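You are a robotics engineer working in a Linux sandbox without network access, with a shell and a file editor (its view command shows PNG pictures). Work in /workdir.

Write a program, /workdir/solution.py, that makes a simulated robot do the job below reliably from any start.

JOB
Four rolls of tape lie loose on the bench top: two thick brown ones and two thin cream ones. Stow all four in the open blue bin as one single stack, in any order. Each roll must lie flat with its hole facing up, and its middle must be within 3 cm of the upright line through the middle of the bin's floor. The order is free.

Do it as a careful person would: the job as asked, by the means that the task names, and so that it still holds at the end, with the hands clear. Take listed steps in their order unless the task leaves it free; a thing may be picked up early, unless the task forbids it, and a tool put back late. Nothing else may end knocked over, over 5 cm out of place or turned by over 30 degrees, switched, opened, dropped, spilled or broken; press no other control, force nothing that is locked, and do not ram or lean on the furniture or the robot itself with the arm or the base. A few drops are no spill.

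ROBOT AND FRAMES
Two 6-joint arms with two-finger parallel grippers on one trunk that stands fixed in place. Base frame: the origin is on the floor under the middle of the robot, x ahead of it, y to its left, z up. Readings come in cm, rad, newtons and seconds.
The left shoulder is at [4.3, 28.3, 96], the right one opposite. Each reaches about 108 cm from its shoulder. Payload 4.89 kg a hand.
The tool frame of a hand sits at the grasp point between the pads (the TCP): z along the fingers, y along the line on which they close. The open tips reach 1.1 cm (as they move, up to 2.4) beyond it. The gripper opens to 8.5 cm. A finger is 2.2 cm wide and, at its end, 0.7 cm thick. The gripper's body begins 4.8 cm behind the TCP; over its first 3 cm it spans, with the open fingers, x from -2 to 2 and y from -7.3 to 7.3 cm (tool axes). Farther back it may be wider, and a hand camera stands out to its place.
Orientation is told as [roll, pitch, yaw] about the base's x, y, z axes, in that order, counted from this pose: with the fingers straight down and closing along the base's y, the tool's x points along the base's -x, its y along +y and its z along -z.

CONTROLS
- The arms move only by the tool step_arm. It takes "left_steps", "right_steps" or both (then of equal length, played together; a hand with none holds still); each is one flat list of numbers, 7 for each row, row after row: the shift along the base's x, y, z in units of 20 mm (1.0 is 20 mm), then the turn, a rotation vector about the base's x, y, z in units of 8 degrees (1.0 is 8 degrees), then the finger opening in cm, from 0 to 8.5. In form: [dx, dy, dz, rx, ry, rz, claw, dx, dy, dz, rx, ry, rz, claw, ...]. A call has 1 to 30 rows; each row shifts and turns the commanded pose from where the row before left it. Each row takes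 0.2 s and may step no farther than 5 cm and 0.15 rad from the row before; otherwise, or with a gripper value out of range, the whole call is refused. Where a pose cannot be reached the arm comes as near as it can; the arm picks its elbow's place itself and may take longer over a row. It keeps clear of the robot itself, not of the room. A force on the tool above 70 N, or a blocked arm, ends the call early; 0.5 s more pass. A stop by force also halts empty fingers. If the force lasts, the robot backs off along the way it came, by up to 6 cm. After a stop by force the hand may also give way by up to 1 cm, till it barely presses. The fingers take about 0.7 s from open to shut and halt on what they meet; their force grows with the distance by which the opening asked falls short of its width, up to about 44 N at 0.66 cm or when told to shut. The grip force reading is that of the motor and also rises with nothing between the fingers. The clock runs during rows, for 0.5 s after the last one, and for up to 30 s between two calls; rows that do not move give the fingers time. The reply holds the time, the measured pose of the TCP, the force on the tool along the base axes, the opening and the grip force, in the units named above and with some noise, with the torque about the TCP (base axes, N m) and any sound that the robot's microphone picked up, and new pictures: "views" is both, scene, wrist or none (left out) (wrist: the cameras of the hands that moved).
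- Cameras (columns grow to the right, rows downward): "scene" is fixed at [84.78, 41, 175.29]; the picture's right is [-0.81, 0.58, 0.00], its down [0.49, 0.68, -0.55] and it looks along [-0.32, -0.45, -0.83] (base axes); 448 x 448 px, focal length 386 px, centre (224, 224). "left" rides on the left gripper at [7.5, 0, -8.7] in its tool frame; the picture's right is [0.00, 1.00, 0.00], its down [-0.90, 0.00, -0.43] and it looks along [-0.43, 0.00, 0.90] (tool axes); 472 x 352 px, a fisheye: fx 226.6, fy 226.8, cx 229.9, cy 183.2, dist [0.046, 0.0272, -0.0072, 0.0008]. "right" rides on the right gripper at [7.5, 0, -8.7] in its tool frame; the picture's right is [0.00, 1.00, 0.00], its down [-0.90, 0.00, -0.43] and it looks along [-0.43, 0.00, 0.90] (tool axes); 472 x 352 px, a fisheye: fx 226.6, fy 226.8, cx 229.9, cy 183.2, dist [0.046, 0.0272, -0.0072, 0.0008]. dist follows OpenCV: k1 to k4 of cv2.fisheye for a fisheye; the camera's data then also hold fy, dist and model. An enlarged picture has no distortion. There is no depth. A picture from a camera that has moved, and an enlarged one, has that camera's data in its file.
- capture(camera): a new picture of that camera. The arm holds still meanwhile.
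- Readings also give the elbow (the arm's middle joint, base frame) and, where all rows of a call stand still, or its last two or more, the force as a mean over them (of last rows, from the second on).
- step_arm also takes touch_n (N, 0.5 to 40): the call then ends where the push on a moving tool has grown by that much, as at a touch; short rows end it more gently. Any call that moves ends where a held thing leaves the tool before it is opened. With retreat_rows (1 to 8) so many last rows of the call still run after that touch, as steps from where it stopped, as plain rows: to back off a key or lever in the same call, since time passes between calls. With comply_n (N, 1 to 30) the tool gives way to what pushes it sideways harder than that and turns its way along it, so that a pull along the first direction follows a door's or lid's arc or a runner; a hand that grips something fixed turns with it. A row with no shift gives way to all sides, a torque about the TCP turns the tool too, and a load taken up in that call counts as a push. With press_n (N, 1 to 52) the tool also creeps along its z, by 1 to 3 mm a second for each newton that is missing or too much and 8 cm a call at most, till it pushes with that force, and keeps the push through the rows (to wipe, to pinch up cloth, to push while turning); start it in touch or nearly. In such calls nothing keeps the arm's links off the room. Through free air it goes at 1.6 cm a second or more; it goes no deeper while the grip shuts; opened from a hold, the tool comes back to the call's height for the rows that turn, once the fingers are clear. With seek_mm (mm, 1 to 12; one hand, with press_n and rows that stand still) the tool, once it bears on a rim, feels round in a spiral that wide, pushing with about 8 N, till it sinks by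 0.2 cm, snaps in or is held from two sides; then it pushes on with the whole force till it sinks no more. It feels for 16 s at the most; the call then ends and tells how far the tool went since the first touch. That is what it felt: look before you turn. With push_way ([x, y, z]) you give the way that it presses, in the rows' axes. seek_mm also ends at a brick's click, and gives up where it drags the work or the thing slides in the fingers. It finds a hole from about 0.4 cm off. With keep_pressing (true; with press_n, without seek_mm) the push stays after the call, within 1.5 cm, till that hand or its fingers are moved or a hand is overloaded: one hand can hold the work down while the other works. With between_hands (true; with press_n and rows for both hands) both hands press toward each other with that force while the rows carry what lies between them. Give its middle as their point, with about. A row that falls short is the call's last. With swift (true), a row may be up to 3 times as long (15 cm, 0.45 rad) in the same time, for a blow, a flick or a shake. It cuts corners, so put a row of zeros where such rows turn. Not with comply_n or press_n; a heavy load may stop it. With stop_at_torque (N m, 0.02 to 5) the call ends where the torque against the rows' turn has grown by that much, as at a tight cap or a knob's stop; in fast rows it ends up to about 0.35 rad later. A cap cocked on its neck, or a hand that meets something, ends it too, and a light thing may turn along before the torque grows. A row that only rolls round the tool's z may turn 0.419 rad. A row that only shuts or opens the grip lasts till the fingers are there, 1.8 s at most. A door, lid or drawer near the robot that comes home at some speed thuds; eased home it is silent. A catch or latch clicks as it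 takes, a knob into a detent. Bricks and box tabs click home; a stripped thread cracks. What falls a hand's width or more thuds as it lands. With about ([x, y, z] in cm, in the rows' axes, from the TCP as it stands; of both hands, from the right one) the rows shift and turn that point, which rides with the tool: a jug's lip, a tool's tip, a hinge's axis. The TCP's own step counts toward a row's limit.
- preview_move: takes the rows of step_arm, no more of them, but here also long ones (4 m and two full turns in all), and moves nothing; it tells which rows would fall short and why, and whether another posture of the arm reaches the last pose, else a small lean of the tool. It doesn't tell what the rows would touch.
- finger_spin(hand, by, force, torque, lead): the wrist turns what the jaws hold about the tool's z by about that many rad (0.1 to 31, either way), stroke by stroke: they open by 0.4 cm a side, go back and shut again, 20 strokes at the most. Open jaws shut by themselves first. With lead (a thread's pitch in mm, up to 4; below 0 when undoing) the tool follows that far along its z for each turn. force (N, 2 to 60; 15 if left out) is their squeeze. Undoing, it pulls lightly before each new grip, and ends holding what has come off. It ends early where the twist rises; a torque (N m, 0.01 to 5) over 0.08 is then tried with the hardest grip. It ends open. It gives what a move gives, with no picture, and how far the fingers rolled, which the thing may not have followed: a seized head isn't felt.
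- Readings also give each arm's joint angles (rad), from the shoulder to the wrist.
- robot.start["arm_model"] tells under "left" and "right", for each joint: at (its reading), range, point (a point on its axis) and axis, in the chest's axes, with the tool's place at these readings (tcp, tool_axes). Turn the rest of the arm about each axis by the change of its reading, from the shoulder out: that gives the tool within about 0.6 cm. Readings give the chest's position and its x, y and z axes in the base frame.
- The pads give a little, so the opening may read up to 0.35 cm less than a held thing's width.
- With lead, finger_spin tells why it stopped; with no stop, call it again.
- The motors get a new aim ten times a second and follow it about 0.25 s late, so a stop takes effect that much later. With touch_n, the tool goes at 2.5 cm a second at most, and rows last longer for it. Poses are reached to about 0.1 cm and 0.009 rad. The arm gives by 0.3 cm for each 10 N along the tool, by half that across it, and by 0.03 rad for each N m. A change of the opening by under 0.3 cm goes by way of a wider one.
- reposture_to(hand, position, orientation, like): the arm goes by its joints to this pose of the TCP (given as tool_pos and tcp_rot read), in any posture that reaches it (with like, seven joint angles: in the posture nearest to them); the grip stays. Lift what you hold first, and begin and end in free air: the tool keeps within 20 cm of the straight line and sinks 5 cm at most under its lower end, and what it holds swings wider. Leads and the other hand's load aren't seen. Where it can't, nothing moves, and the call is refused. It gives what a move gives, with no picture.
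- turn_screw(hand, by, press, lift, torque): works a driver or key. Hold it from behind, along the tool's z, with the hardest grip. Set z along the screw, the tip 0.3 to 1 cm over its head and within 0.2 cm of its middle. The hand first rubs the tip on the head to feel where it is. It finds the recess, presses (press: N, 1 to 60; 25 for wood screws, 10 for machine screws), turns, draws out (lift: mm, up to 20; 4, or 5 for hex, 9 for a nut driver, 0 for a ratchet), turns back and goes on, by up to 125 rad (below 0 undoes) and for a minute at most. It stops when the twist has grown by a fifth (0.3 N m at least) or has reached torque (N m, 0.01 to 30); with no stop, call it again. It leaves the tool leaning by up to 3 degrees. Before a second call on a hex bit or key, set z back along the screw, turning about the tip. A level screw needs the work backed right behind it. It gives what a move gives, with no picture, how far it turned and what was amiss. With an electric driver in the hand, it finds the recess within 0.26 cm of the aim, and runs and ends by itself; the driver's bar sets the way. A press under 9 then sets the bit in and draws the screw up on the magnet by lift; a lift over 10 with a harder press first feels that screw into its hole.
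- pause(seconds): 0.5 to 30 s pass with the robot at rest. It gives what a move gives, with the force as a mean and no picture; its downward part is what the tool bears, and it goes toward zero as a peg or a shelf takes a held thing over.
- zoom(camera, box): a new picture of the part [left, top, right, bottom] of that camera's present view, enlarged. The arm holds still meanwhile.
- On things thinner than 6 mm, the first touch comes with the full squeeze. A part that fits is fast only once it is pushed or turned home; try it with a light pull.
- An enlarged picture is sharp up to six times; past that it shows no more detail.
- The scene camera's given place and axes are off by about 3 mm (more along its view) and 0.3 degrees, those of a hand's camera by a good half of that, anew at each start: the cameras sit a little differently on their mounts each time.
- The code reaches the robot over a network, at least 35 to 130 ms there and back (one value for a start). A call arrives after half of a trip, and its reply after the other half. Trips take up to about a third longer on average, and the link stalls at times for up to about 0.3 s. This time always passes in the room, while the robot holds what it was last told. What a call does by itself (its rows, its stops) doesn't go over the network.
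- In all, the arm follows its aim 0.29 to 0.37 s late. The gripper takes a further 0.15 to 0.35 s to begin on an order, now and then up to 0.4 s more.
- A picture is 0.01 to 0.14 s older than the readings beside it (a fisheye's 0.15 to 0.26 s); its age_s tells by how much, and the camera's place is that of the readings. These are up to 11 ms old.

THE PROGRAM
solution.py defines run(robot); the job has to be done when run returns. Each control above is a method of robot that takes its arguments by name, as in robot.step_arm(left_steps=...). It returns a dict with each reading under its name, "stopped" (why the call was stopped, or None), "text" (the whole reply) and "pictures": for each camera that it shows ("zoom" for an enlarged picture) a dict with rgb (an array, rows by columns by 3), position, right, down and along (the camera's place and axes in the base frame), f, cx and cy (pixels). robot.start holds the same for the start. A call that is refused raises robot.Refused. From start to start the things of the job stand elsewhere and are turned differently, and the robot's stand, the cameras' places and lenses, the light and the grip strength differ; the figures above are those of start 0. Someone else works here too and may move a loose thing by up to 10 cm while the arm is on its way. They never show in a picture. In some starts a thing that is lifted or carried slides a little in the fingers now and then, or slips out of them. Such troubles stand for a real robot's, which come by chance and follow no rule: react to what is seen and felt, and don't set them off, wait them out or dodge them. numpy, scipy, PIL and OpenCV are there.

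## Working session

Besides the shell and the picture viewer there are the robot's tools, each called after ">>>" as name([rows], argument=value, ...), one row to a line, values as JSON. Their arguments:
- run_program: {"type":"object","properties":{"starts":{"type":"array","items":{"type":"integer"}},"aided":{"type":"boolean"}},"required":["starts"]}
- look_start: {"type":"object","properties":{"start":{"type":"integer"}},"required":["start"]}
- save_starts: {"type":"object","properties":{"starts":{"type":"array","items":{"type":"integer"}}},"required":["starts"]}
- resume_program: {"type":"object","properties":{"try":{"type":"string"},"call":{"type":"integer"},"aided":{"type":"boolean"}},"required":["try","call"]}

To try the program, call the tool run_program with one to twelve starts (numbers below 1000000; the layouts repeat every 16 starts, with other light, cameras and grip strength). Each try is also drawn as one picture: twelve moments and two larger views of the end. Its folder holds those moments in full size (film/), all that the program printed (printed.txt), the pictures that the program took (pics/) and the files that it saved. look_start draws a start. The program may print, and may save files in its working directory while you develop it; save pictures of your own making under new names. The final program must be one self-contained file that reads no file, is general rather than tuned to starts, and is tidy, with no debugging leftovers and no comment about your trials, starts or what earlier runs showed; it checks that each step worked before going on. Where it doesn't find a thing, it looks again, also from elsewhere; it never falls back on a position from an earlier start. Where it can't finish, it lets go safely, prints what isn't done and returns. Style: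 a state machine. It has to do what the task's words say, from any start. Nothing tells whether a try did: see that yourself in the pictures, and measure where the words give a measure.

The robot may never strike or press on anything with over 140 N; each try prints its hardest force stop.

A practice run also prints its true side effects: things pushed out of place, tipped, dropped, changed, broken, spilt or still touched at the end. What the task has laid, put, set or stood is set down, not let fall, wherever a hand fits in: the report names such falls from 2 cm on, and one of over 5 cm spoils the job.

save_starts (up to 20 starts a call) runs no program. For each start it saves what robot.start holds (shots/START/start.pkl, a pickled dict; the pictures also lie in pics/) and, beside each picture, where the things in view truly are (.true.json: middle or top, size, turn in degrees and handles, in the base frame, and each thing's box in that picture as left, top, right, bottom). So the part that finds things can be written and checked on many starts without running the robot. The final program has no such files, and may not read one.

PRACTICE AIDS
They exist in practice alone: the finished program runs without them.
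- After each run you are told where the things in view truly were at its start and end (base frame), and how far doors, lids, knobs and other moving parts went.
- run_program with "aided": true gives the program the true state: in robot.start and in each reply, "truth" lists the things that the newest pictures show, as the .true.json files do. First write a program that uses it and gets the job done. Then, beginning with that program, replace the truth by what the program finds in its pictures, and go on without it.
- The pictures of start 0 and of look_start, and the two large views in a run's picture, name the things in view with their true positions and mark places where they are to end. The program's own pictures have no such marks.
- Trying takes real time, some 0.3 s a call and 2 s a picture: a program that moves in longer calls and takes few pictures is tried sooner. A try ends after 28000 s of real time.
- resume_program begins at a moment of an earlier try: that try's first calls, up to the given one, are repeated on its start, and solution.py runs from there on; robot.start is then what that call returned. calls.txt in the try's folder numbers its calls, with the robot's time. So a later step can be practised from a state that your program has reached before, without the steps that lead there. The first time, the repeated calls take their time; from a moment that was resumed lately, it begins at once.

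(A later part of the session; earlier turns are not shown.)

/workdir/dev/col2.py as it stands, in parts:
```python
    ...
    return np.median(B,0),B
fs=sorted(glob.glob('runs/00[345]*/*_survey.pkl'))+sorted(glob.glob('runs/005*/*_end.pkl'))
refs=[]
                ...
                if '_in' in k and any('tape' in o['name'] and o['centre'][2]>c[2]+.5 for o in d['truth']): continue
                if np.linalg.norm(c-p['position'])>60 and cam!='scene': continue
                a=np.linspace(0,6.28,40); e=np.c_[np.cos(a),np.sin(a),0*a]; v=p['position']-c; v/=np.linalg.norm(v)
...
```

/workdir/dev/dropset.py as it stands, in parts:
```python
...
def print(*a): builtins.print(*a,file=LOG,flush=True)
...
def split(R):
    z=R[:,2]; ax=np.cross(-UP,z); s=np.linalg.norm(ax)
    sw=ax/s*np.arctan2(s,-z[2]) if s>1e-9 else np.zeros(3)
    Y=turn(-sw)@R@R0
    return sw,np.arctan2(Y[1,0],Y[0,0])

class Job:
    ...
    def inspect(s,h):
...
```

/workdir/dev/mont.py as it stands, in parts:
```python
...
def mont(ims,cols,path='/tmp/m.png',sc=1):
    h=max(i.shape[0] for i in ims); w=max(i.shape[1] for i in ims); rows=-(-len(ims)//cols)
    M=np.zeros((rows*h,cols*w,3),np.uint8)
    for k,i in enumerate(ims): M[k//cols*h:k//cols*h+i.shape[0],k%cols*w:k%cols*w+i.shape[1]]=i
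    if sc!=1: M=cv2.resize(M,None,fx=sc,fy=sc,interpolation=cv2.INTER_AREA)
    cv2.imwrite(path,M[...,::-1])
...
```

```bash
cd /workdir; cat > dev/p1.py <<'EOF'
"""Stow four rolls of tape in the blue bin as one stack.

The file has four parts: the shapes of things, seeing, planning, and the state
machine that does the job. Lengths are in cm, angles in rad, forces in N.
"""
from dataclasses import dataclass

import cv2
import numpy as np
from scipy.spatial.transform import Rotation

# ---------------------------------------------------------------- shapes

BENCH_Z = 90.0
BENCH_AREA = np.array([[45.0, -80.0], [125.0, 80.0]])   # where to search, x and y
R_OUT, R_IN = 5.2, 3.8
R_WALL = (R_OUT + R_IN) / 2
THICK, THIN = 4.8, 1.9                                  # heights of brown and cream rolls
BIN_LENGTH, BIN_WIDTH, BIN_HEIGHT = 23.5, 15.0, 12.5
BIN_FRONT, BIN_FLOOR = 6.3, 0.4                         # heights of the low front and the floor
CAMERA_PLACE = np.array([7.5, 0.0, -8.7])               # hand camera, tool frame

UP = np.array([0.0, 0.0, 1.0])
DOWNWARD = np.diag([-1.0, 1.0, -1.0])                   # tool axes at roll, pitch, yaw = 0
RNG = np.random.default_rng(0)


def unit(v):
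    return v / (np.linalg.norm(v, axis=-1, keepdims=True) + 1e-9)


def wrap(angle):
    return (angle + np.pi) % (2 * np.pi) - np.pi


def ramp(x, low, high):
    return np.clip((x - low) / (high - low), 0, 1)


def turn(vector):
    """Rotation matrix, or matrices, of rotation vectors."""
    vector = np.asarray(vector, float)
    matrices = Rotation.from_rotvec(vector.reshape(-1, 3)).as_matrix()
    return matrices.reshape(vector.shape[:-1] + (3, 3))


def yawed(angle):
    return turn(np.multiply.outer(angle, UP))


def swing(start, end):
    """Rotation vector of the shortest turn from one direction to another."""
    axis = np.cross(start, end)
    angle = np.arctan2(np.linalg.norm(axis, axis=-1), np.sum(start * end, -1))
    return unit(axis) * angle[..., None]


def circle(count, phase=0.0):
    angle = (np.arange(count) + phase) * 2 * np.pi / count
    return np.stack([np.cos(angle), np.sin(angle), 0 * angle], -1)


class Boxes:
    """A solid made of boxes, each given by its middle, half sizes and axes."""

    def __init__(self, boxes):
        self.boxes = boxes

    @staticmethod
    def between(low, high):
        low, high = np.array(low, float), np.array(high, float)
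        return (low + high) / 2, np.abs(high - low) / 2, np.eye(3)

    def placed(self, position, axes):
        return Boxes([(position + axes @ mid, half, axes @ own) for mid, half, own in self.boxes])

    def edge_points(self, spacing=0.9):
        points = []
        for mid, half, axes in self.boxes:
            ticks = [np.linspace(-h, h, int(2 * h / spacing) + 2) for h in half]
            grid = np.stack(np.meshgrid(*ticks), -1).reshape(-1, 3)
            points.append(mid + grid[np.isclose(np.abs(grid), half).sum(1) >= 2] @ axes.T)
        return np.vstack(points)

    def distance(self, points):
        nearest = np.inf
        for mid, half, axes in self.boxes:
            beyond = np.abs((points - mid) @ axes) - half
            outside = np.linalg.norm(np.maximum(beyond, 0), axis=-1)
            nearest = np.minimum(nearest, outside + np.minimum(beyond.max(-1), 0))
        return nearest

    def depth(self, origin, rays):
        """Distance along each ray to the solid, infinite where it misses."""
        nearest = np.full(rays.shape[:-1], np.inf)
        for mid, half, axes in self.boxes:
            enter, leave = 0.0, np.inf
            for axis, size in zip(axes.T, half):
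                rate = 1 / (rays @ axis + 1e-9)
                middle, spread = ((mid - origin) @ axis) * rate, size * np.abs(rate)
                enter, leave = np.maximum(enter, middle - spread), np.minimum(leave, middle + spread)
            nearest = np.where((enter < leave) & (enter < nearest), enter, nearest)
        return nearest


def finger_reach(opening):
    """How far the fingertips stand beyond the TCP."""
    return np.sqrt(5.7 ** 2 - (opening / 2 - 0.63) ** 2) - 3.3


def finger_boxes(opening):
    """Fingers, their links and the palm, in the tool frame."""
    tip, pad = finger_reach(opening), opening / 2
    root = np.array([0, pad + 0.67, tip - 4.35])
    heel = root + [0, 1.5, -0.55]
    knuckle = [0, 3.06, -8.3] + turn([-np.arcsin((pad - 0.63) / 5.7), 0, 0]) @ [0, 2.6, 2.0]
    links = [(root, [0, 1.3, -7.65], 1.95), (root, heel, 1.35), (heel, knuckle, 1.35)]
    boxes = [Boxes.between([-1.1, pad, tip - 3.8], [1.1, pad + 0.75, tip]),
             Boxes.between([-0.9, pad, tip - 3.8], [0.9, pad + 1.35, tip - 0.55])]
    for start, end, half_width in links:
        along = unit(end - start)
        axes = np.column_stack([[1, 0, 0], np.cross(along, [1, 0, 0]), along])
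        half = np.array([half_width, 0.6, np.linalg.norm(end - start) / 2 + 0.4])
        boxes.append(((start + end) / 2, half, axes))
    other_finger = Boxes(boxes).placed(np.zeros(3), yawed(np.pi)).boxes
    return Boxes(boxes + other_finger + [Boxes.between([-1.9, -4.0, -10], [1.9, 4.0, -5.2])])


def hand_points(opening):
    """Points on the outline of the whole hand, in the tool frame."""
    fittings = Boxes([Boxes.between([6.4, -1.4, -11.3], [9.6, 1.4, -8.2]),
                      Boxes.between([-5.6, -1.7, -12.0], [-2.5, 1.7, -8.2])])
    body = [3.9 * circle(20) + z * UP for z in (-10, -13, -16, -20)]
    return np.vstack([finger_boxes(opening).edge_points(), fittings.edge_points(), *body])


class Bin:
    """The bin. Its own x runs along it toward the low front."""

    def __init__(self, x, y, heading):
        self.pose = np.array([x, y, heading])
        self.middle = np.array([x, y, BENCH_Z])
        self.axes = yawed(heading)
        end, side = BIN_LENGTH / 2, BIN_WIDTH / 2
        parts = [([-end, -side, 0], [end, side, BIN_FLOOR]),
                 ([-end, -side, 0], [0.7 - end, side, BIN_HEIGHT]),
                 ([-end, -side, BIN_HEIGHT - 2.2], [1.4 - end, side, BIN_HEIGHT - 0.6]),
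                 ([end - 0.7, -side, 0], [end, side, BIN_FRONT])]
        for sign in (1, -1):
            parts += [([-end, sign * (side - 0.6), 0], [end, sign * side, BIN_HEIGHT]),
                      ([end - 0.7, sign * (side - 1.5), 0], [end, sign * side, BIN_HEIGHT])]
        self.solid = Boxes([Boxes.between(*part) for part in parts]).placed(self.middle, self.axes)

    def local(self, points):
        return (points - self.middle) @ self.axes

    def covers(self, point, margin=0.0):
        """Whether a point lies over the bin's footprint."""
        x, y, _ = np.abs(self.local(point))
        return x < BIN_LENGTH / 2 + margin and y < BIN_WIDTH / 2 + margin

    def distance(self, points):
        return self.solid.distance(points)

    def depth(self, origin, rays):
        return self.solid.depth(origin, rays)


@dataclass(eq=False)
class Roll:
    height: float
    centre: np.ndarray
    axis: np.ndarray

    @property
    def name(self):
        return "brown roll" if self.height == THICK else "cream roll"

    @property
    def tilt(self):
        return np.arccos(min(1.0, abs(self.axis[2])))

    @property
    def axes(self):
        """A frame with z along the upper end of the roll's axis."""
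        return turn(swing(UP, self.axis * np.copysign(1, self.axis[2])))

    @property
    def half_span(self):
        """Half of the height that the roll takes up as it lies."""
        return R_OUT * np.sin(self.tilt) + self.height / 2 * np.cos(self.tilt)

    @property
    def bottom(self):
        return self.centre[2] - self.half_span

    @property
    def top(self):
        return self.centre[2] + self.half_span

    def moved(self, position, axes):
        """The roll, given in some frame, as it lies when that frame has this pose."""
        return Roll(self.height, position + axes @ self.centre, axes @ self.axis)

    def relative(self, position, axes):
        return Roll(self.height, (self.centre - position) @ axes, self.axis @ axes)

    def outline(self):
        rings = [R_OUT * circle(32) + z * UP for z in np.linspace(-0.5, 0.5, 4) * self.height]
        return self.centre + np.vstack(rings) @ self.axes.T

    def distance(self, points):
        offset = points - self.centre
        along = offset @ self.axis
        radius = np.sqrt(np.maximum(np.sum(offset * offset, -1) - along ** 2, 0))
        across = np.abs(radius - R_WALL) - (R_OUT - R_IN) / 2
        along = np.abs(along) - self.height / 2
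        return np.hypot(np.maximum(across, 0), np.maximum(along, 0)) + np.minimum(np.maximum(across, along), 0)

    def depth(self, origin, rays):
        start, way = (origin - self.centre) @ self.axes, rays @ self.axes
        a = way[..., 0] ** 2 + way[..., 1] ** 2 + 1e-9
        closest = -(way[..., :2] @ start[:2]) / a
        miss = start[:2] @ start[:2] - a * closest ** 2
        outer, inner = (np.sqrt(np.maximum(r * r - miss, 0) / a) for r in (R_OUT, R_IN))
        rate = 1 / (way[..., 2] + 1e-9)
        level, spread = -start[2] * rate, self.height / 2 * np.abs(rate)
        enter, leave = np.maximum(closest - outer, level - spread), np.minimum(closest + outer, level + spread)
        enter = np.where(np.abs(enter - closest) < inner, closest + inner, enter)
        return np.where((enter < leave) & (enter > 0), enter, np.inf)


# ---------------------------------------------------------------- seeing

# How well a pixel's colour (brown, cream, blue, wood, grey) suits each surface.
SUITS = {"brown": (1.0, 0.0, 0.0, 0.45, 0.4),
         "core": (1.0, 0.0, 0.0, 0.9, 0.4),
         "cream": (0.0, 1.0, 0.0, 0.3, 0.45),
         "bin": (0.0, 0.0, 1.0, 0.0, 0.25),
         "bench": (0.15, 0.1, 0.3, 1.0, 0.55)}
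TAPE = {THICK: "brown", THIN: "cream"}
CORE = {THICK: "core", THIN: "cream"}


def sample(image, pixels, outside=0.0):
    pixels = pixels.astype(np.float32).reshape(-1, pixels.shape[-2], 2)
    return cv2.remap(image, pixels, None, cv2.INTER_LINEAR, borderValue=(outside,) * 4)


def edge_field(channels):
    """Edge strength (0 to 1, highest on an edge's very line) as a vector at twice its angle."""
    gx, gy = (cv2.Scharr(channels, cv2.CV_32F, *order, scale=1 / 32) for order in ((1, 0), (0, 1)))
    xx, yy, xy = (np.atleast_3d(g).sum(-1) for g in (gx * gx, gy * gy, gx * gy))
    scale = cv2.dilate(xx + yy, np.ones((5, 5), np.uint8)) + 0.03 ** 2
    return np.dstack([(xx - yy) / scale, 2 * xy / scale])


def edge_support(field, pixels, tangents):
    """How well the picture's edges run along given lines, from -1 to 1."""
    x, y = np.moveaxis(unit(tangents), -1, 0)
    value = sample(field, pixels).reshape(pixels.shape)
    return value[..., 0] * (y * y - x * x) - value[..., 1] * 2 * x * y


class View:
    """One picture: its camera, its colours against the bench's, and its edges."""

    def __init__(self, picture, wood=None, fingers=None):
        self.position = np.array(picture["position"], float)
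        self.axes = np.column_stack([picture["right"], picture["down"], picture["along"]])
        self.focal = np.array([picture["f"], picture.get("fy", picture["f"])])
        self.middle = np.array([picture["cx"], picture["cy"]]) - 0.5
        self.fisheye = picture.get("dist")
        light = np.log(cv2.GaussianBlur(np.asarray(picture["rgb"], np.float32), (0, 0), 0.7) + 4)
        self.size = light.shape[1::-1]
        self.wood = self.bench_colour(light) if wood is None else wood
        red, green, blue = np.moveaxis(light - self.wood, -1, 0)
        a, b = red - green, green - blue
        self.brown = ramp(b, 0.08, 0.2) * ramp(a, 0.02, 0.07)
        self.cream = ramp(0.6 * b - a, 0.025, 0.07) * ramp(-a, 0.0, 0.04) * ramp(b, -0.25, -0.12)
        self.blue = ramp(-b, 0.33, 0.6)
        rest = np.clip(1 - self.brown - self.cream - self.blue, 0, 1)
        self.bare = rest * ramp(b, -0.14, -0.07)
        colours = np.dstack([self.brown, self.cream, self.blue, self.bare, rest - self.bare])
        self.suits = {name: colours @ np.float32(row) for name, row in SUITS.items()}
        self.edges = edge_field(np.dstack([green, 2 * a, 1.5 * b]))
        self.rays = self.pixel_rays()
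        self.hand_depth = np.full(self.rays.shape[:2], np.inf)
        if fingers is not None:
            hit = np.isfinite(fingers.depth(self.position, self.rays))
            self.hand_depth[cv2.dilate(hit.astype(np.uint8), np.ones((3, 3), np.uint8)) > 0] = 0
        self.expect([])

    def bend(self, angle):
        k1, k2, k3, k4 = self.fisheye
        square = angle * angle
        return angle * (1 + square * (k1 + square * (k2 + square * (k3 + square * k4))))

    def project(self, points):
        x, y, z = np.moveaxis((points - self.position) @ self.axes, -1, 0)
        if self.fisheye is None:
            scale = 1 / np.maximum(z, 1e-3)
        else:
            radius = np.sqrt(x * x + y * y) + 1e-6
            scale = self.bend(np.minimum(np.arctan2(radius, z), 1.5)) / radius
        return np.stack([x * scale, y * scale], -1) * self.focal + self.middle

    def pixel_rays(self):
        """The direction in the base frame of each block of two by two pixels."""
        grid = np.dstack(np.meshgrid(*(np.arange(0.5, n, 2) for n in self.size)))
        plane = (grid - self.middle) / self.focal
        radius = np.linalg.norm(plane, axis=-1, keepdims=True)
        table = np.linspace(0, 1.5, 300)
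        angle = np.interp(radius, np.tan(table) if self.fisheye is None else self.bend(table), table)
        return np.dstack([unit(plane) * np.sin(angle), np.cos(angle)]) @ self.axes.T

    def bench_colour(self, light):
        grid = np.dstack(np.meshgrid(np.arange(60, 110.0), np.arange(-45, 45.0), [BENCH_Z])).reshape(1, -1, 3)
        found = sample(light, self.project(grid))[0]
        warm = found[(found[:, 0] - found[:, 2] > 0.12) & (found[:, 1] > 3.5)]
        return np.median(warm if len(warm) > 50 else light.reshape(-1, 3), axis=0)

    def expect(self, things):
        """Note what known things hide and explain, so that only the rest counts as evidence."""
        depth, explained = np.minimum(self.hand_depth, 1e3), self.suits["bench"]
        for thing in things:
            own = thing.depth(self.position, self.rays)
            nearer = cv2.resize((own < depth).astype(np.float32), self.size)
            suits = self.suits["bin" if isinstance(thing, Bin) else CORE[thing.height]]
            depth, explained = np.minimum(depth, own), explained + nearer * (suits - explained)
        self.free_depth = cv2.resize(depth.astype(np.float32), self.size, interpolation=cv2.INTER_NEAREST)
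        self.gain = {name: self.suits[name] - explained for name in ("brown", "core", "cream")}

    def sight(self, points):
        """Where points show in the picture, and whether nothing known hides them."""
        pixels = self.project(points)
        free = sample(self.free_depth, pixels).reshape(points.shape[:-1])
        return pixels, np.linalg.norm(points - self.position, axis=-1) < free + 0.4

    def trust(self, point):
        return min(1.0, 30 / np.linalg.norm(point - self.position))


def optimise(score, start, spread, rounds=12, count=100):
    """Cross-entropy search for the best score near a start; returns the point and its score."""
    mean, cover = np.array(start, float), np.diag(np.square(spread))
    best, best_score = mean, -np.inf
    for _ in range(rounds):
        trials = RNG.multivariate_normal(mean, cover, count)
        trials[0] = best
        scores = score(trials)
        order = np.argsort(-scores)[:count // 8]
        best, best_score = trials[order[0]], scores[order[0]]
        steps = trials[order] - mean
        mean, cover = trials[order].mean(0), 0.25 * cover + 0.6 * steps.T @ steps / len(steps)
    return best, best_score


class RollFitter:
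    """Finds rolls of one height by matching their surfaces and rims to some views."""

    def __init__(self, height, views, known):
        self.height, self.views, self.known = height, views, known
        for view in views:
            view.expect(known)
        # Samples of the roll in a frame whose x and z point to the camera's side.
        half, count = height / 2, 16
        ring, other = circle(count), circle(count, 0.5)
        levels = (-0.6 * half, 0.0, 0.6 * half) if height == THICK else (0.0,)
        front, back = other[other[:, 0] > 0], other[other[:, 0] < 0]
        face = np.vstack([(R_WALL + 0.35) * ring, (R_WALL - 0.35) * other]) + half * UP
        outer = np.vstack([R_OUT * front + z * UP for z in levels])
        inner = np.vstack([R_IN * back + z * UP for z in levels])
        self.points = np.vstack([face, outer, inner])
        self.areas = np.vstack([np.tile(UP * np.pi * (R_OUT ** 2 - R_IN ** 2) / len(face), (len(face), 1)),
                                outer * [1, 1, 0] * np.pi * height / len(outer),
                                -inner * [1, 1, 0] * np.pi * height / len(inner)])
        self.inner = np.arange(len(self.points)) >= len(face) + len(outer)
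        self.rims = np.array([r * circle(32) + z * UP for z in (half, -half) for r in (R_OUT, R_IN)])

    def frames(self, view, centres, axes):
        """For each pose, the frame of the samples and the camera's place in it."""
        offset = view.position - centres
        z = axes * np.sign(np.sum(offset * axes, -1, keepdims=True) + 1e-9)
        x = unit(offset - z * np.sum(offset * z, -1, keepdims=True) + 1e-6)
        frame = np.stack([x, np.cross(z, x), z], 1)
        return frame, np.einsum("kij,kj->ki", frame, offset)[:, None]

    def through_hole(self, points, sight):
        rise = np.maximum(sight[..., 2], 1e-6)
        crossing = points[:, :2] + sight[..., :2] * ((self.height / 2 - points[:, 2]) / rise)[..., None]
        return np.linalg.norm(crossing, axis=-1) < R_IN

    def surfaces(self, view, centres, axes):
        """The area in sight (cm^2), counted by how much its colour speaks for a roll, and plainly."""
        frame, camera = self.frames(view, centres, axes)
        sight = unit(camera - self.points)
        area = np.maximum(np.sum(sight * self.areas, -1), 0)
        area[:, self.inner] *= self.through_hole(self.points[self.inner], sight[:, self.inner])
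        pixels, seen = view.sight(centres[:, None] + self.points @ frame)
        gain = np.where(self.inner, sample(view.gain[CORE[self.height]], pixels),
                        sample(view.gain[TAPE[self.height]], pixels))
        return np.sum(area * seen * gain, 1), np.sum(area * seen, 1)

    def outlines(self, view, centres, axes):
        """The length of rim in sight (cm), counted by how well edges follow it, and plainly."""
        frame, camera = self.frames(view, centres, axes)
        points = self.rims.reshape(-1, 3)
        pixels, seen = view.sight(centres[:, None] + points @ frame)
        loops = pixels.reshape(len(centres), 4, -1, 2)
        tangents = (np.roll(loops, 1, 2) - np.roll(loops, -1, 2)).reshape(pixels.shape)
        facing = camera[..., 0] * self.rims[0, :, 0] > R_OUT ** 2
        from_above = np.broadcast_to(camera[..., 2] > self.height / 2, facing.shape)
        shown = np.hstack([from_above | facing, 0.9 * from_above, 0.7 * facing,
                           0.3 * self.through_hole(self.rims[3], camera - self.rims[3])])
        length = shown * seen * 2 * np.pi * R_WALL / self.rims.shape[1]
        return np.sum(length * edge_support(view.edges, pixels, tangents), 1), np.sum(length, 1)

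    def overlap(self, centres, axes):
        """How deep each pose would reach into the bench or a known thing."""
        x = unit(np.cross(axes, [0.31, 0.95, 0.02]))
        frame = np.stack([x, np.cross(axes, x), axes], 1)
        points = centres[:, None] + self.rims[::2, ::2].reshape(-1, 3) @ frame
        depth = BENCH_Z - points[..., 2].min(1)
        for thing in self.known:
            if isinstance(thing, Roll):
                depth = np.maximum(depth, -thing.distance(centres[:, None] + R_WALL * circle(12) @ frame).min(1) + 0.7)
        return np.maximum(depth - 0.3, 0)

    def score(self, centres, axes, with_rims=True):
        total = -30 * self.overlap(centres, axes)
        for view in self.views:
            evidence = 0.6 * self.surfaces(view, centres, axes)[0]
            if with_rims:
                evidence += self.outlines(view, centres, axes)[0]
            total += evidence * view.trust(centres[0])
        return total

    def quality(self, roll):
        """The share of the rims in sight that edges follow; zero if little is in sight or the colour is wrong."""
        pose = roll.centre[None], roll.axis[None]
        trust = np.array([view.trust(roll.centre) for view in self.views])
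        colour, area = trust @ np.array([self.surfaces(view, *pose) for view in self.views])[..., 0]
        edges, length = trust @ np.array([self.outlines(view, *pose) for view in self.views])[..., 0]
        return edges / max(length, 20 * trust.max()) if colour > -0.1 * area else 0.0

    def refine(self, roll, shift, tilt=0.0, rounds=14):
        """The best pose near a given one, and its score. Without tilt it only slides over its support."""
        frame = roll.axes

        def poses(trials):
            if not tilt:
                return roll.centre + trials @ np.eye(2, 3), np.tile(roll.axis, (len(trials), 1))
            return roll.centre + trials[:, :3], unit(frame[:, 2] + trials[:, 3:] @ frame[:, :2].T)

        spread = [shift] * 3 + [tilt] * 2 if tilt else [shift] * 2
        best, score = optimise(lambda trials: self.score(*poses(trials)), np.zeros(len(spread)), spread,
                               rounds if tilt else rounds // 2 + 1, 120 if tilt else 64)
        centres, axes = poses(best[None])
        return Roll(self.height, centres[0], axes[0]), score

    def best_of(self, centres, axes, count):
        """The poses whose colours match best, no two of them alike."""
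        scores = np.concatenate([self.score(centres[i:i + 2000], axes[i:i + 2000], False)
                                 for i in range(0, len(centres), 2000)])
        chosen = []
        while len(chosen) < count and scores.max() > 2:
            i = scores.argmax()
            chosen.append(Roll(self.height, centres[i], axes[i]))
            scores[(np.linalg.norm(centres - centres[i], axis=1) < 3) & (np.abs(axes @ axes[i]) > 0.9)] = -np.inf
        return chosen

    def find_flat(self, low, high, count=4):
        """The likeliest roll lying flat on the bench within a rectangle, and its score."""
        ticks = [np.arange(a, b, 1.0) for a, b in zip(low, high)]
        centres = np.stack(np.meshgrid(*ticks, [BENCH_Z + self.height / 2]), -1).reshape(-1, 3)
        seeds = self.best_of(centres, np.tile(UP, (len(centres), 1)), count)
        return max((self.refine(seed, 0.5) for seed in seeds), key=lambda fit: fit[1], default=(None, 0))

    def find_any(self, low, high):
        """The likeliest roll in any pose within a rectangle, and its score."""
        ticks = [np.arange(a, b, 1.2) for a, b in zip(low, high)]
        cells = np.stack(np.meshgrid(*ticks, BENCH_Z + np.arange(0.6, 20, 1.2)), -1)
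        votes = 0
        for view in self.views:
            pixels, seen = view.sight(cells)
            votes = votes + seen * sample(view.gain[TAPE[self.height]], pixels).reshape(seen.shape)
        weights = np.maximum(votes.ravel().astype(float), 0) ** 4
        if weights.max() < 0.1:
            return None, 0
        on_wall = cells.reshape(-1, 3)[RNG.choice(len(weights), 8000, p=weights / weights.sum())]
        axes = unit(RNG.normal(size=on_wall.shape) * [1, 1, 1.5])
        centres = on_wall + R_WALL * unit(np.cross(axes, RNG.normal(size=axes.shape)))
        fits = [self.refine(seed, 0.9, 0.2, rounds=7) for seed in self.best_of(centres, axes, 8)]
        fits = [self.refine(roll, 0.5, 0.12) for roll, _ in sorted(fits, key=lambda fit: -fit[1])[:3]]
        return max(fits, key=lambda fit: fit[1], default=(None, 0))


class BinFitter:
    """Finds the bin by matching its outline to the blue in some views."""

    def __init__(self, views, rolls=()):
        self.views = views
        for view in views:
            view.expect(rolls)
        self.blue_edges = [edge_field(view.blue) for view in views]
        self.blueness = [cv2.GaussianBlur(view.blue - view.bare, (0, 0), 1.0) for view in views]
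        end, side, taper, post = BIN_LENGTH / 2 - 0.05, BIN_WIDTH / 2 - 0.05, 0.35, 1.2
        lines = []
        for s in (1, -1):
            back, front = [-end, s * side, BIN_HEIGHT], [end, s * side, BIN_HEIGHT]
            back_foot, front_foot = [taper - end, s * (side - taper), 0], [end - taper, s * (side - taper), 0]
            notch_top, notch = [end, s * (side - post), BIN_HEIGHT], [end - 0.15, s * (side - post), BIN_FRONT]
            lines += [(back, front), (back_foot, front_foot), (notch_top, notch)]
            lines += [(p, [p[0], 0, p[2]]) for p in (back, back_foot, front_foot, notch)]
            lines += [(np.subtract(a, np.sign(a) * [0.2, 0.2, 0]), np.subtract(b, np.sign(b) * [0.2, 0.2, 0]))
                      for a, b in ((back, back_foot), (front, front_foot))]
        points, ways = [], []
        for start, stop in np.array(lines):
            count = int(np.linalg.norm(stop - start) / 1.2)
            points.append(np.linspace(start, stop, 2 * count + 1)[1::2])
            ways.append(np.tile(unit(stop - start), (count, 1)))
        self.points, self.ways = np.vstack(points), np.vstack(ways)

    def evidence(self, poses):
        """For each pose: how far its outline follows the edge of the blue, and how blue it is just within."""
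        axes = yawed(poses[:, 2]).transpose(0, 2, 1)
        middles = np.column_stack([poses[:, :2], np.full(len(poses), BENCH_Z)])[:, None]
        points, ahead = middles + self.points @ axes, middles + (self.points + 0.2 * self.ways) @ axes
        within = middles + (self.points * [0.95, 0.92, 0.9] + 0.4 * UP) @ axes
        outline = filling = 0
        for view, edges, blueness in zip(self.views, self.blue_edges, self.blueness):
            pixels, seen = view.sight(points)
            trust = view.trust(middles[0, 0])
            outline += trust * np.sum(seen * edge_support(edges, pixels, view.project(ahead) - pixels), 1)
            pixels, seen = view.sight(within)
            filling += trust * np.sum(seen * sample(blueness, pixels), 1)
        return outline, filling

    def score(self, poses):
        outline, filling = self.evidence(poses)
        return outline + 0.15 * filling

    def quality(self, found):
        """The outline that edges follow, as a share of what a free view shows."""
        trust = sum(view.trust(found.middle) for view in self.views)
        return self.evidence(found.pose[None])[0][0] / (55 * trust)

    def refine(self, guess, shift=0.4):
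        pose, score = optimise(self.score, guess, [shift, shift, shift / 10], 10, 64)
        return Bin(*pose), score

    def find(self, low, high):
        ticks = [np.arange(a, b, 1.5) for a, b in zip(low, high)]
        cells = np.stack(np.meshgrid(*ticks, [BENCH_Z + BIN_HEIGHT / 2]), -1)[:, :, 0]
        votes = sum(sample(view.blue, view.project(cells)) for view in self.views)
        votes = cv2.GaussianBlur(votes, (0, 0), 4)
        x, y, _ = cells.reshape(-1, 3)[votes.argmax()]
        rough = [optimise(lambda poses: self.evidence(poses)[1], [x, y, heading], [3, 3, 0.3], 6, 64)[0]
                 for heading in np.arange(8) * np.pi / 4]
        best = max((self.refine(pose, 0.8) for pose in rough), key=lambda fit: fit[1])[0].pose
        return max((self.refine(best + [0, 0, flip]) for flip in (0, np.pi)), key=lambda fit: fit[1])[0]
EOF
cat > dev/vis.py <<'EOF'
import sys,pickle,glob,time; sys.path.insert(0,'/workdir/dev')
from p1 import *; from mont import mont
def pose(d,h): return np.array(d[h+'_tool_pos']),Rotation.from_euler('xyz',d[h+'_tcp_rot']).as_matrix()@DOWNWARD
def views_of(d,wood={}):
    V={}
    for c,p in d['pictures'].items():
        V[c]=View(p,wood.get(c),None if c=='scene' else finger_boxes(d[c+'_width']).placed(*pose(d,c))); V[c].rgb=p['rgb']
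    return V
def true_bin(d):
    for t in d['truth']:
        if t['name'] in('parts bin','blue bin'): return Bin(*t.get('centre',t.get('top'))[:2],np.radians(t['yaw']-90))
def true_rolls(d): return [(t['size'][2],np.array(t['centre']),t['tilt']) for t in d['truth'] if 'tape' in t['name']]
def draw(v,rolls=(),b=None,S=1):
    im=cv2.resize(v.rgb,None,fx=S,fy=S,interpolation=cv2.INTER_CUBIC)
    m=cv2.resize((v.hand_depth==0).astype(np.uint8),im.shape[1::-1]); cs,_=cv2.findContours(m,cv2.RETR_LIST,cv2.CHAIN_APPROX_NONE); cv2.drawContours(im,cs,-1,(0,255,255),1)
    for r in rolls:
        if r is None: continue
        for rad,z in((R_OUT,.5),(R_IN,.5),(R_OUT,-.5)):
            u=(v.project(r.centre+(rad*circle(48)+z*r.height*UP)@r.axes.T)+.5)*S-.5
            for x in u.astype(int):
                if abs(x).max()<5000: cv2.circle(im,tuple(x),1,(255,0,0) if z>0 else (0,255,0),-1)
    if b is not None:
        for x in ((v.project(b.middle+BinFitter([]).points@b.axes.T)+.5)*S-.5).astype(int):
            if abs(x).max()<5000: cv2.circle(im,tuple(x),1,(255,255,0),-1)
    return im
EOF
cat > dev/t1.py <<'EOF'
from vis import *
ims=[]
for f in sorted(glob.glob('runs/00[45]*/*_survey.pkl')):
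    d=pickle.load(open(f,'rb')); t0=time.time(); V=list(views_of(d).values()); t1=time.time()
    bf=BinFitter(V); b=bf.find(*BENCH_AREA); tb=true_bin(d); e=b.pose-tb.pose; q=bf.quality(b); t2=time.time()
    known=[b]; out=[]
    for h in(THICK,THICK,THICK,THIN,THIN,THIN):
        rf=RollFitter(h,V,known); r,s=rf.find_flat(*BENCH_AREA)
        if r is None: out.append('-'); continue
        ql=rf.quality(r); err=min(np.linalg.norm(r.centre-c) for hh,c,_ in true_rolls(d) if hh==h)
        out.append(f'{err:.2f}/{s:.0f}/{ql:.2f}')
        if ql>0.3: known.append(r)
    print(f[9:17],np.round(e[:2],2),round(np.degrees(wrap(e[2])),1),f'q{q:.2f}',*out,f'T {t1-t0:.1f} {t2-t1:.1f} {time.time()-t2:.1f}')
    ims+=[draw(v,known[1:],b) for v in V]
mont(ims[:6],3)
EOF
python3 dev/t1.py
```

```text
start1/0 [-0.    0.04] -0.9 q0.63 0.14/67/0.55 0.34/67/0.56 - 0.16/64/0.54 0.22/55/0.54 50.86/9/0.05 T 0.1 1.0 3.7
start2/0 [-0.16 -0.04] 0.9 q0.82 0.07/73/0.50 0.14/62/0.55 - 0.15/69/0.56 0.31/49/0.54 - T 0.1 1.0 3.3
start3/0 [0.   0.11] -0.8 q0.45 0.17/71/0.41 0.04/66/0.48 - 0.07/57/0.52 0.24/47/0.50 41.87/6/0.03 T 0.1 1.1 3.5
start4/0 [0.04 0.26] -0.3 q0.86 0.07/70/0.48 0.26/66/0.42 - 0.28/58/0.48 0.25/50/0.43 46.24/7/0.05 T 0.1 1.3 4.0
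start5/0 [0.21 0.12] -1.0 q0.41 0.28/78/0.46 0.08/63/0.46 - 0.15/43/0.48 0.23/39/0.43 - T 0.1 1.0 3.3
start6/0 [ 0.39 -0.28] -0.6 q0.62 0.18/63/0.50 0.38/57/0.45 - 0.27/65/0.49 0.15/56/0.51 30.99/7/0.05 T 0.1 1.4 3.5
start10/ [-0.24 -0.15] -0.2 q0.67 0.37/64/0.43 0.49/57/0.43 - 0.26/49/0.45 0.31/49/0.46 36.61/8/0.04 T 0.1 1.0 3.4
start11/ [0.04 0.28] 1.4 q0.51 0.03/71/0.45 0.15/69/0.46 - 0.13/58/0.51 0.07/53/0.49 60.75/8/0.02 T 0.1 1.0 3.4
start13/ [ 0.01 -0.22] 2.6 q0.46 0.40/63/0.49 0.01/62/0.47 - 0.19/53/0.46 0.75/43/0.43 46.15/13/0.05 T 0.1 1.0 3.4
start14/ [-0.09 -0.14] 0.2 q0.66 0.12/66/0.50 0.09/49/0.55 - 0.22/66/0.53 0.10/60/0.56 - T 0.1 1.0 2.8
start15/ [-0.21 -0.1 ] -0.4 q0.75 0.05/73/0.52 0.15/62/0.52 - 0.17/67/0.57 0.19/61/0.54 46.39/5/0.06 T 0.1 1.2 3.9
start16/ [ 0.24 -0.07] 0.2 q0.91 0.25/79/0.51 0.18/63/0.56 - 0.21/73/0.56 0.18/62/0.55 36.74/7/0.03 T 0.1 1.0 3.9
start17/ [-0.15  0.28] -0.5 q0.59 0.14/69/0.44 0.23/64/0.54 - 0.37/50/0.41 0.08/44/0.44 36.80/6/0.13 T 0.1 1.0 3.3
start18/ [0.04 0.21] 1.2 q0.72 0.09/71/0.51 0.17/56/0.51 - 0.16/66/0.59 0.26/43/0.50 - T 0.1 1.1 3.1
start20/ [-0.16 -0.01] -1.1 q0.71 0.20/71/0.46 0.10/70/0.46 - 0.23/60/0.50 0.24/55/0.45 60.63/7/0.08 T 0.1 1.0 3.4
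start7/0 [ 0.08 -0.02] -1.3 q0.53 0.09/77/0.47 0.30/53/0.47 - 0.10/73/0.54 0.37/52/0.48 42.92/9/0.10 T 0.1 1.0 3.6
start8/0 [ 0.2  -0.02] -0.1 q0.65 0.25/55/0.41 0.21/54/0.53 - 0.19/60/0.48 0.26/51/0.48 44.90/6/0.05 T 0.1 1.1 3.4
start9/0 [-0.05  0.43] 0.1 q0.60 0.23/73/0.43 0.07/51/0.51 - 0.25/61/0.53 0.17/61/0.54 - T 0.1 1.0 3.0
```

View /tmp/m.png

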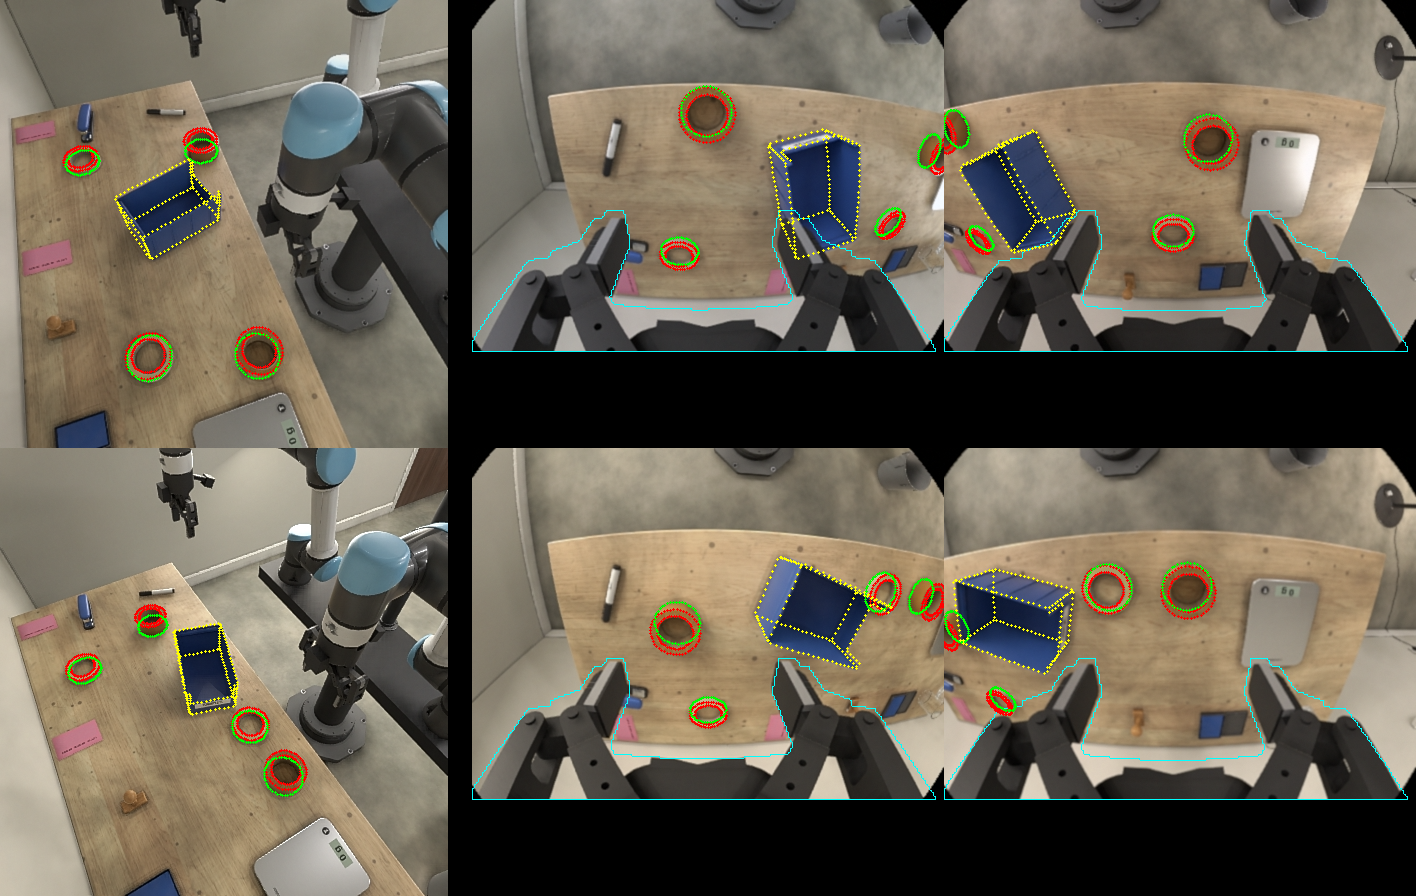

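```bash
cd /workdir; cat > dev/t2.py <<'EOF'
from vis import *
import p1,inspect
# bin outline dimensions against close views
src=inspect.getsource(BinFitter)
data=[]
for r in sorted(glob.glob('runs/005*'))[:12]:
    sv=pickle.load(open(glob.glob(r+'/*_survey.pkl')[0],'rb')); W={c:v.wood for c,v in views_of(sv).items()}
    for f in sorted(glob.glob(r+'/*_insp.pkl'))[::2]+glob.glob(r+'/*_end.pkl')+glob.glob(r+'/*_placed.pkl')[:1]:
        d=pickle.load(open(f,'rb')); tb=true_bin(d)
        if tb:
            for c,v in views_of(d,W).items():
                if c!='scene': data.append((BinFitter([v]),tb))
print(len(data))
def model(end,side,tl,ts,post,front,H,cr):
    s=src.replace("end, side, taper, post = BIN_LENGTH / 2 - 0.05, BIN_WIDTH / 2 - 0.05, 0.35, 1.2",f"end,side,tl,ts,post={end},{side},{tl},{ts},{post}").replace("taper - end","tl-end").replace("end - taper","end-tl").replace("side - taper","side-ts").replace("BIN_FRONT",str(front)).replace("BIN_HEIGHT",str(H)).replace("[0.2, 0.2, 0]",f"[{cr},{cr},0]").replace("/ 1.2)","/ 1.2+1e-3)")
    g=dict(vars(p1)); exec(s,g); return g['BinFitter']([])
off=RNG.normal(size=(60,3))*[.15,.15,.008]
def total(x):
    m=model(*x); t=0
    for bf,tb in data:
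        bf.points,bf.ways=m.points,m.ways; t+=bf.evidence(tb.pose+off)[0].max()
    return t/len(data)/len(m.points)*200
x=np.array([11.7,7.45,.35,.35,1.2,6.3,12.5,.2])
for it in range(2):
    for i in range(8):
        c=[x+np.eye(8)[i]*k*(0.15 if i not in(4,5) else 0.25) for k in(-2,-1,0,1,2)]; s=[total(y) for y in c]; x=c[int(np.argmax(s))]
        if it: print(i,np.round(s,1))
    print(np.round(x,2))
EOF
time python3 dev/t2.py
```

```text
55
[11.7   7.45  0.35  0.5   0.95  6.55 12.35  0.05]
0 [30.3 33.  34.6 32.9 30.2]
1 [26.4 30.6 34.6 29.6 24.9]
2 [34.5 34.5 34.6 34.6 34.5]
3 [32.4 34.  34.6 34.2 33.6]
4 [33.7 33.9 34.6 34.1 33.4]
5 [33.9 34.3 34.6 34.4 33.8]
6 [30.8 33.3 34.6 33.3 30.4]
7 [32.8 33.6 34.6 34.  31.8]
[11.7   7.45  0.5   0.5   0.95  6.55 12.35  0.05]
real	0m15.613s
user	0m14.803s
sys	0m0.900s
```

```bash
cd /workdir; python3 - <<'EOF'
s=open('dev/p1.py').read()
a=s.index("        end, side, taper, post = BIN_LENGTH"); b=s.index("        points, ways = [], []")
s=s[:a]+'''        end, side, rim, taper, post = BIN_LENGTH / 2 - 0.05, BIN_WIDTH / 2 - 0.05, BIN_HEIGHT - 0.15, 0.5, 0.95
        lines = []
        for s in (1, -1):
            back, front = [-end, s * side, rim], [end, s * side, rim]
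            back_foot, front_foot = [taper - end, s * (side - taper), 0], [end - taper, s * (side - taper), 0]
            notch_top, notch = [end, s * (side - post), rim], [end - 0.15, s * (side - post), BIN_FRONT]
            lines += [(back, front), (back_foot, front_foot), (back, back_foot), (front, front_foot),
                      (notch_top, notch)]
            lines += [(p, [p[0], 0, p[2]]) for p in (back, back_foot, front_foot, notch)]
'''+s[b:]
s=s.replace("BIN_FRONT, BIN_FLOOR = 6.3, 0.4","BIN_FRONT, BIN_FLOOR = 6.5, 0.4").replace("side - 1.5","side - 1.2")
open('dev/p1.py','w').write(s)
EOF
cat > dev/t3.py <<'EOF'
from vis import *
import collections
R=collections.defaultdict(list); bad=[]
for r in sorted(glob.glob('runs/00[345]*')):
    sv=pickle.load(open(glob.glob(r+'/*_survey.pkl')[0],'rb')); W={c:v.wood for c,v in views_of(sv).items()}; b=true_bin(sv)
    for f in sorted(glob.glob(r+'/*.pkl')):
        tag=f.split('_')[-1][:-4]
        if tag not in('above','pre','lift','over','placed'): continue
        d=pickle.load(open(f,'rb')); V=views_of(d,W); h=[c for c in V if c!='scene'][0]; v=V[h]; P,Q=pose(d,h); T=true_rolls(d); b=true_bin(d) or b
        if not T: continue
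        hh,c,tl=min(T,key=lambda t:np.linalg.norm(t[1]-P))
        if tl>20 or np.linalg.norm(c-P)>(8 if tag in('lift','over') else 20): continue
        known=[b]+[Roll(*t[:2],UP) for t in T if t[1] is not c and t[2]<3]
        rf=RollFitter(hh,[v],known); t0=time.time()
        if tag in('above','pre'): fit,s=rf.find_flat(c[:2]-10+RNG.normal(size=2),c[:2]+10,2)
        else: fit,s=rf.refine(Roll(hh,c+RNG.normal(size=3)*[.3,.3,.6],UP),0.7,0.1)
        e=fit.centre-c; q=rf.quality(fit); row=[*e,np.degrees(fit.tilt)-tl,q,time.time()-t0]; R[tag,hh].append(row)
        if np.linalg.norm(e)>0.55 or q<0.35 or abs(row[3])>4: print(f[5:],hh,np.round(row,2),tl); bad.append(draw(v,[fit]))
        if tag in('over','placed'):
            bf=BinFitter([v],[Roll(*t[:2],UP) for t in T]); fb,s=bf.refine(b.pose+RNG.normal(size=3)*[.3,.3,.02],0.5); e=fb.pose-b.pose; e[2]=np.degrees(e[2]); R['bin '+tag,hh].append([*e,bf.quality(fb)])
for k in sorted(R):
    X=np.array(R[k]); print(k,len(X),'mean',np.round(X.mean(0),2),'min',np.round(X.min(0),2),'max',np.round(X.max(0),2))
if bad: mont(bad[:12],4)
EOF
time python3 dev/t3.py
```

```text
003_start0/003_pre.pkl 4.8 [-1.07 -2.05  0.    0.    0.39  0.07] 0
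003_start0/013_placed.pkl 4.8 [-0.01  0.07  0.63  2.41  0.63  0.08] 0
003_start0/019_placed.pkl 1.9 [-0.03 -0.08  0.65  2.91  0.72  0.08] 0
004_start1/025_placed.pkl 1.9 [-0.2   0.31  0.54  3.72  0.67  0.06] 0
004_start2/003_pre.pkl 4.8 [3.78 0.97 0.   0.   0.65 0.05] 0
004_start2/005_over.pkl 4.8 [-0.37 -0.94 -1.14  2.23  0.37  0.06] 0
004_start2/023_over.pkl 1.9 [-0.22 -0.11 -0.26  4.2   0.49  0.05] 0
004_start2/025_placed.pkl 1.9 [-0.35  0.43  0.52  3.01  0.57  0.07] 0
004_start4/013_placed.pkl 4.8 [-0.25 -0.08  0.51  1.28  0.64  0.08] 0
005_start10/004_over.pkl 4.8 [ 0.33 -0.63 -0.5   4.36  0.45  0.06] 1
005_start10/005_placed.pkl 4.8 [-0.23 -0.09  0.51  2.32  0.6   0.07] 0
005_start10/007_lift.pkl 4.8 [ 0.42 -0.25 -0.3   0.34  0.66  0.07] 0
005_start10/013_placed.pkl 1.9 [ 0.4  -0.38  0.31  0.74  0.74  0.07] 0
005_start11/003_lift.pkl 4.8 [ 0.95 -1.43 -1.29  5.27  0.4   0.08] 1
005_start11/009_placed.pkl 4.8 [-0.25 -0.32  0.75  2.12  0.65  0.09] 0
005_start13/003_lift.pkl 4.8 [ 0.01 -0.08  0.57 -0.5   0.66  0.08] 1
005_start13/004_over.pkl 4.8 [-0.19  0.13  0.59  1.86  0.47  0.08] 0
005_start13/005_placed.pkl 4.8 [-0.24  0.01  0.89  1.12  0.66  0.08] 0
005_start13/006_pre.pkl 4.8 [-3.81 -2.22  0.    0.    0.5   0.06] 0
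005_start14/006_pre.pkl 4.8 [3.13 2.1  0.   0.   0.66 0.06] 0
005_start14/009_placed.pkl 4.8 [-0.06  0.16  0.55  2.58  0.66  0.08] 0
005_start15/007_lift.pkl 4.8 [ 0.53 -1.22 -1.11  6.31  0.41  0.08] 0
005_start15/008_over.pkl 4.8 [ 0.66 -0.32 -0.29  4.74  0.43  0.06] 0
005_start16/009_placed.pkl 4.8 [-0.15  0.22  0.58  2.84  0.63  0.09] 0
005_start17/005_placed.pkl 4.8 [-0.08  0.24  0.81  1.57  0.66  0.09] 0
005_start17/006_pre.pkl 4.8 [-3.28 -4.32  0.    0.    0.56  0.07] 0
005_start7/002_pre.pkl 4.8 [-2.93  0.92  0.    0.    0.6   0.06] 0
005_start8/009_placed.pkl 1.9 [ 0.2  -0.06  0.72  3.54  0.7   0.07] 0
('above', 1.9) 10 mean [ 0.22 -0.09 -0.05  0.    0.68  0.03] min [-0.02 -0.34 -0.05  0.    0.6   0.02] max [ 0.45  0.15 -0.05  0.    0.73  0.04]
('above', 4.8) 9 mean [ 0.12 -0.05  0.    0.    0.58  0.06] min [-0.1  -0.34  0.    0.    0.51  0.05] max [0.26 0.29 0.   0.   0.62 0.08]
('bin over', 1.9) 12 mean [ 0.01  0.03 -0.03  0.53] min [-0.19 -0.11 -0.68  0.42] max [0.57 0.16 0.63 0.63]
('bin over', 4.8) 20 mean [-0.06  0.02 -0.14  0.53] min [-0.43 -0.92 -0.82  0.41] max [0.47 0.52 0.47 0.64]
('bin placed', 1.9) 11 mean [ 0.04  0.04 -0.04  0.65] min [-0.2  -0.18 -0.98  0.46] max [0.69 0.28 0.87 0.85]
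('bin placed', 4.8) 22 mean [ 0.05  0.04 -0.11  0.6 ] min [-0.25 -0.27 -0.83  0.4 ] max [0.63 0.84 0.8  0.89]
('lift', 1.9) 17 mean [ 0.03 -0.02  0.02  0.11  0.64  0.07] min [-0.27 -0.27 -0.32 -0.6   0.6   0.05] max [0.39 0.11 0.27 0.66 0.71 0.09]
('lift', 4.8) 26 mean [ 0.09 -0.14 -0.11  0.74  0.62  0.08] min [-0.24 -1.43 -1.29 -0.83  0.38  0.06] max [0.95 0.16 0.57 6.31 0.74 0.11]
('over', 1.9) 12 mean [ 0.02 -0.03  0.02  0.91  0.64  0.07] min [-0.22 -0.18 -0.26 -0.12  0.49  0.05] max [0.4  0.15 0.27 4.2  0.73 0.09]
('over', 4.8) 20 mean [ 0.05 -0.1  -0.1   1.23  0.61  0.08] min [-0.37 -0.94 -1.14 -0.49  0.37  0.06] max [0.66 0.19 0.59 4.74 0.78 0.1 ]
('placed', 1.9) 11 mean [-0.04  0.    0.4   2.29  0.69  0.07] min [-0.35 -0.38  0.03  0.74  0.57  0.05] max [0.4  0.43 0.72 3.72 0.74 0.08]
('placed', 4.8) 22 mean [-0.07  0.01  0.43  1.75  0.64  0.08] min [-0.25 -0.32  0.12  0.21  0.59  0.06] max [0.16 0.28 0.89 3.06 0.67 0.1 ]
('pre', 1.9) 19 mean [ 0.   -0.05 -0.05  0.    0.62  0.03] min [-0.27 -0.28 -0.05  0.    0.48  0.02] max [ 0.25  0.12 -0.05  0.    0.76  0.05]
('pre', 4.8) 29 mean [-0.12 -0.18  0.    0.    0.53  0.06] min [-3.81 -4.32  0.    0.    0.37  0.04] max [3.78 2.1  0.   0.   0.66 0.08]
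real	0m26.815s
user	0m26.369s
sys	0m0.593s
```

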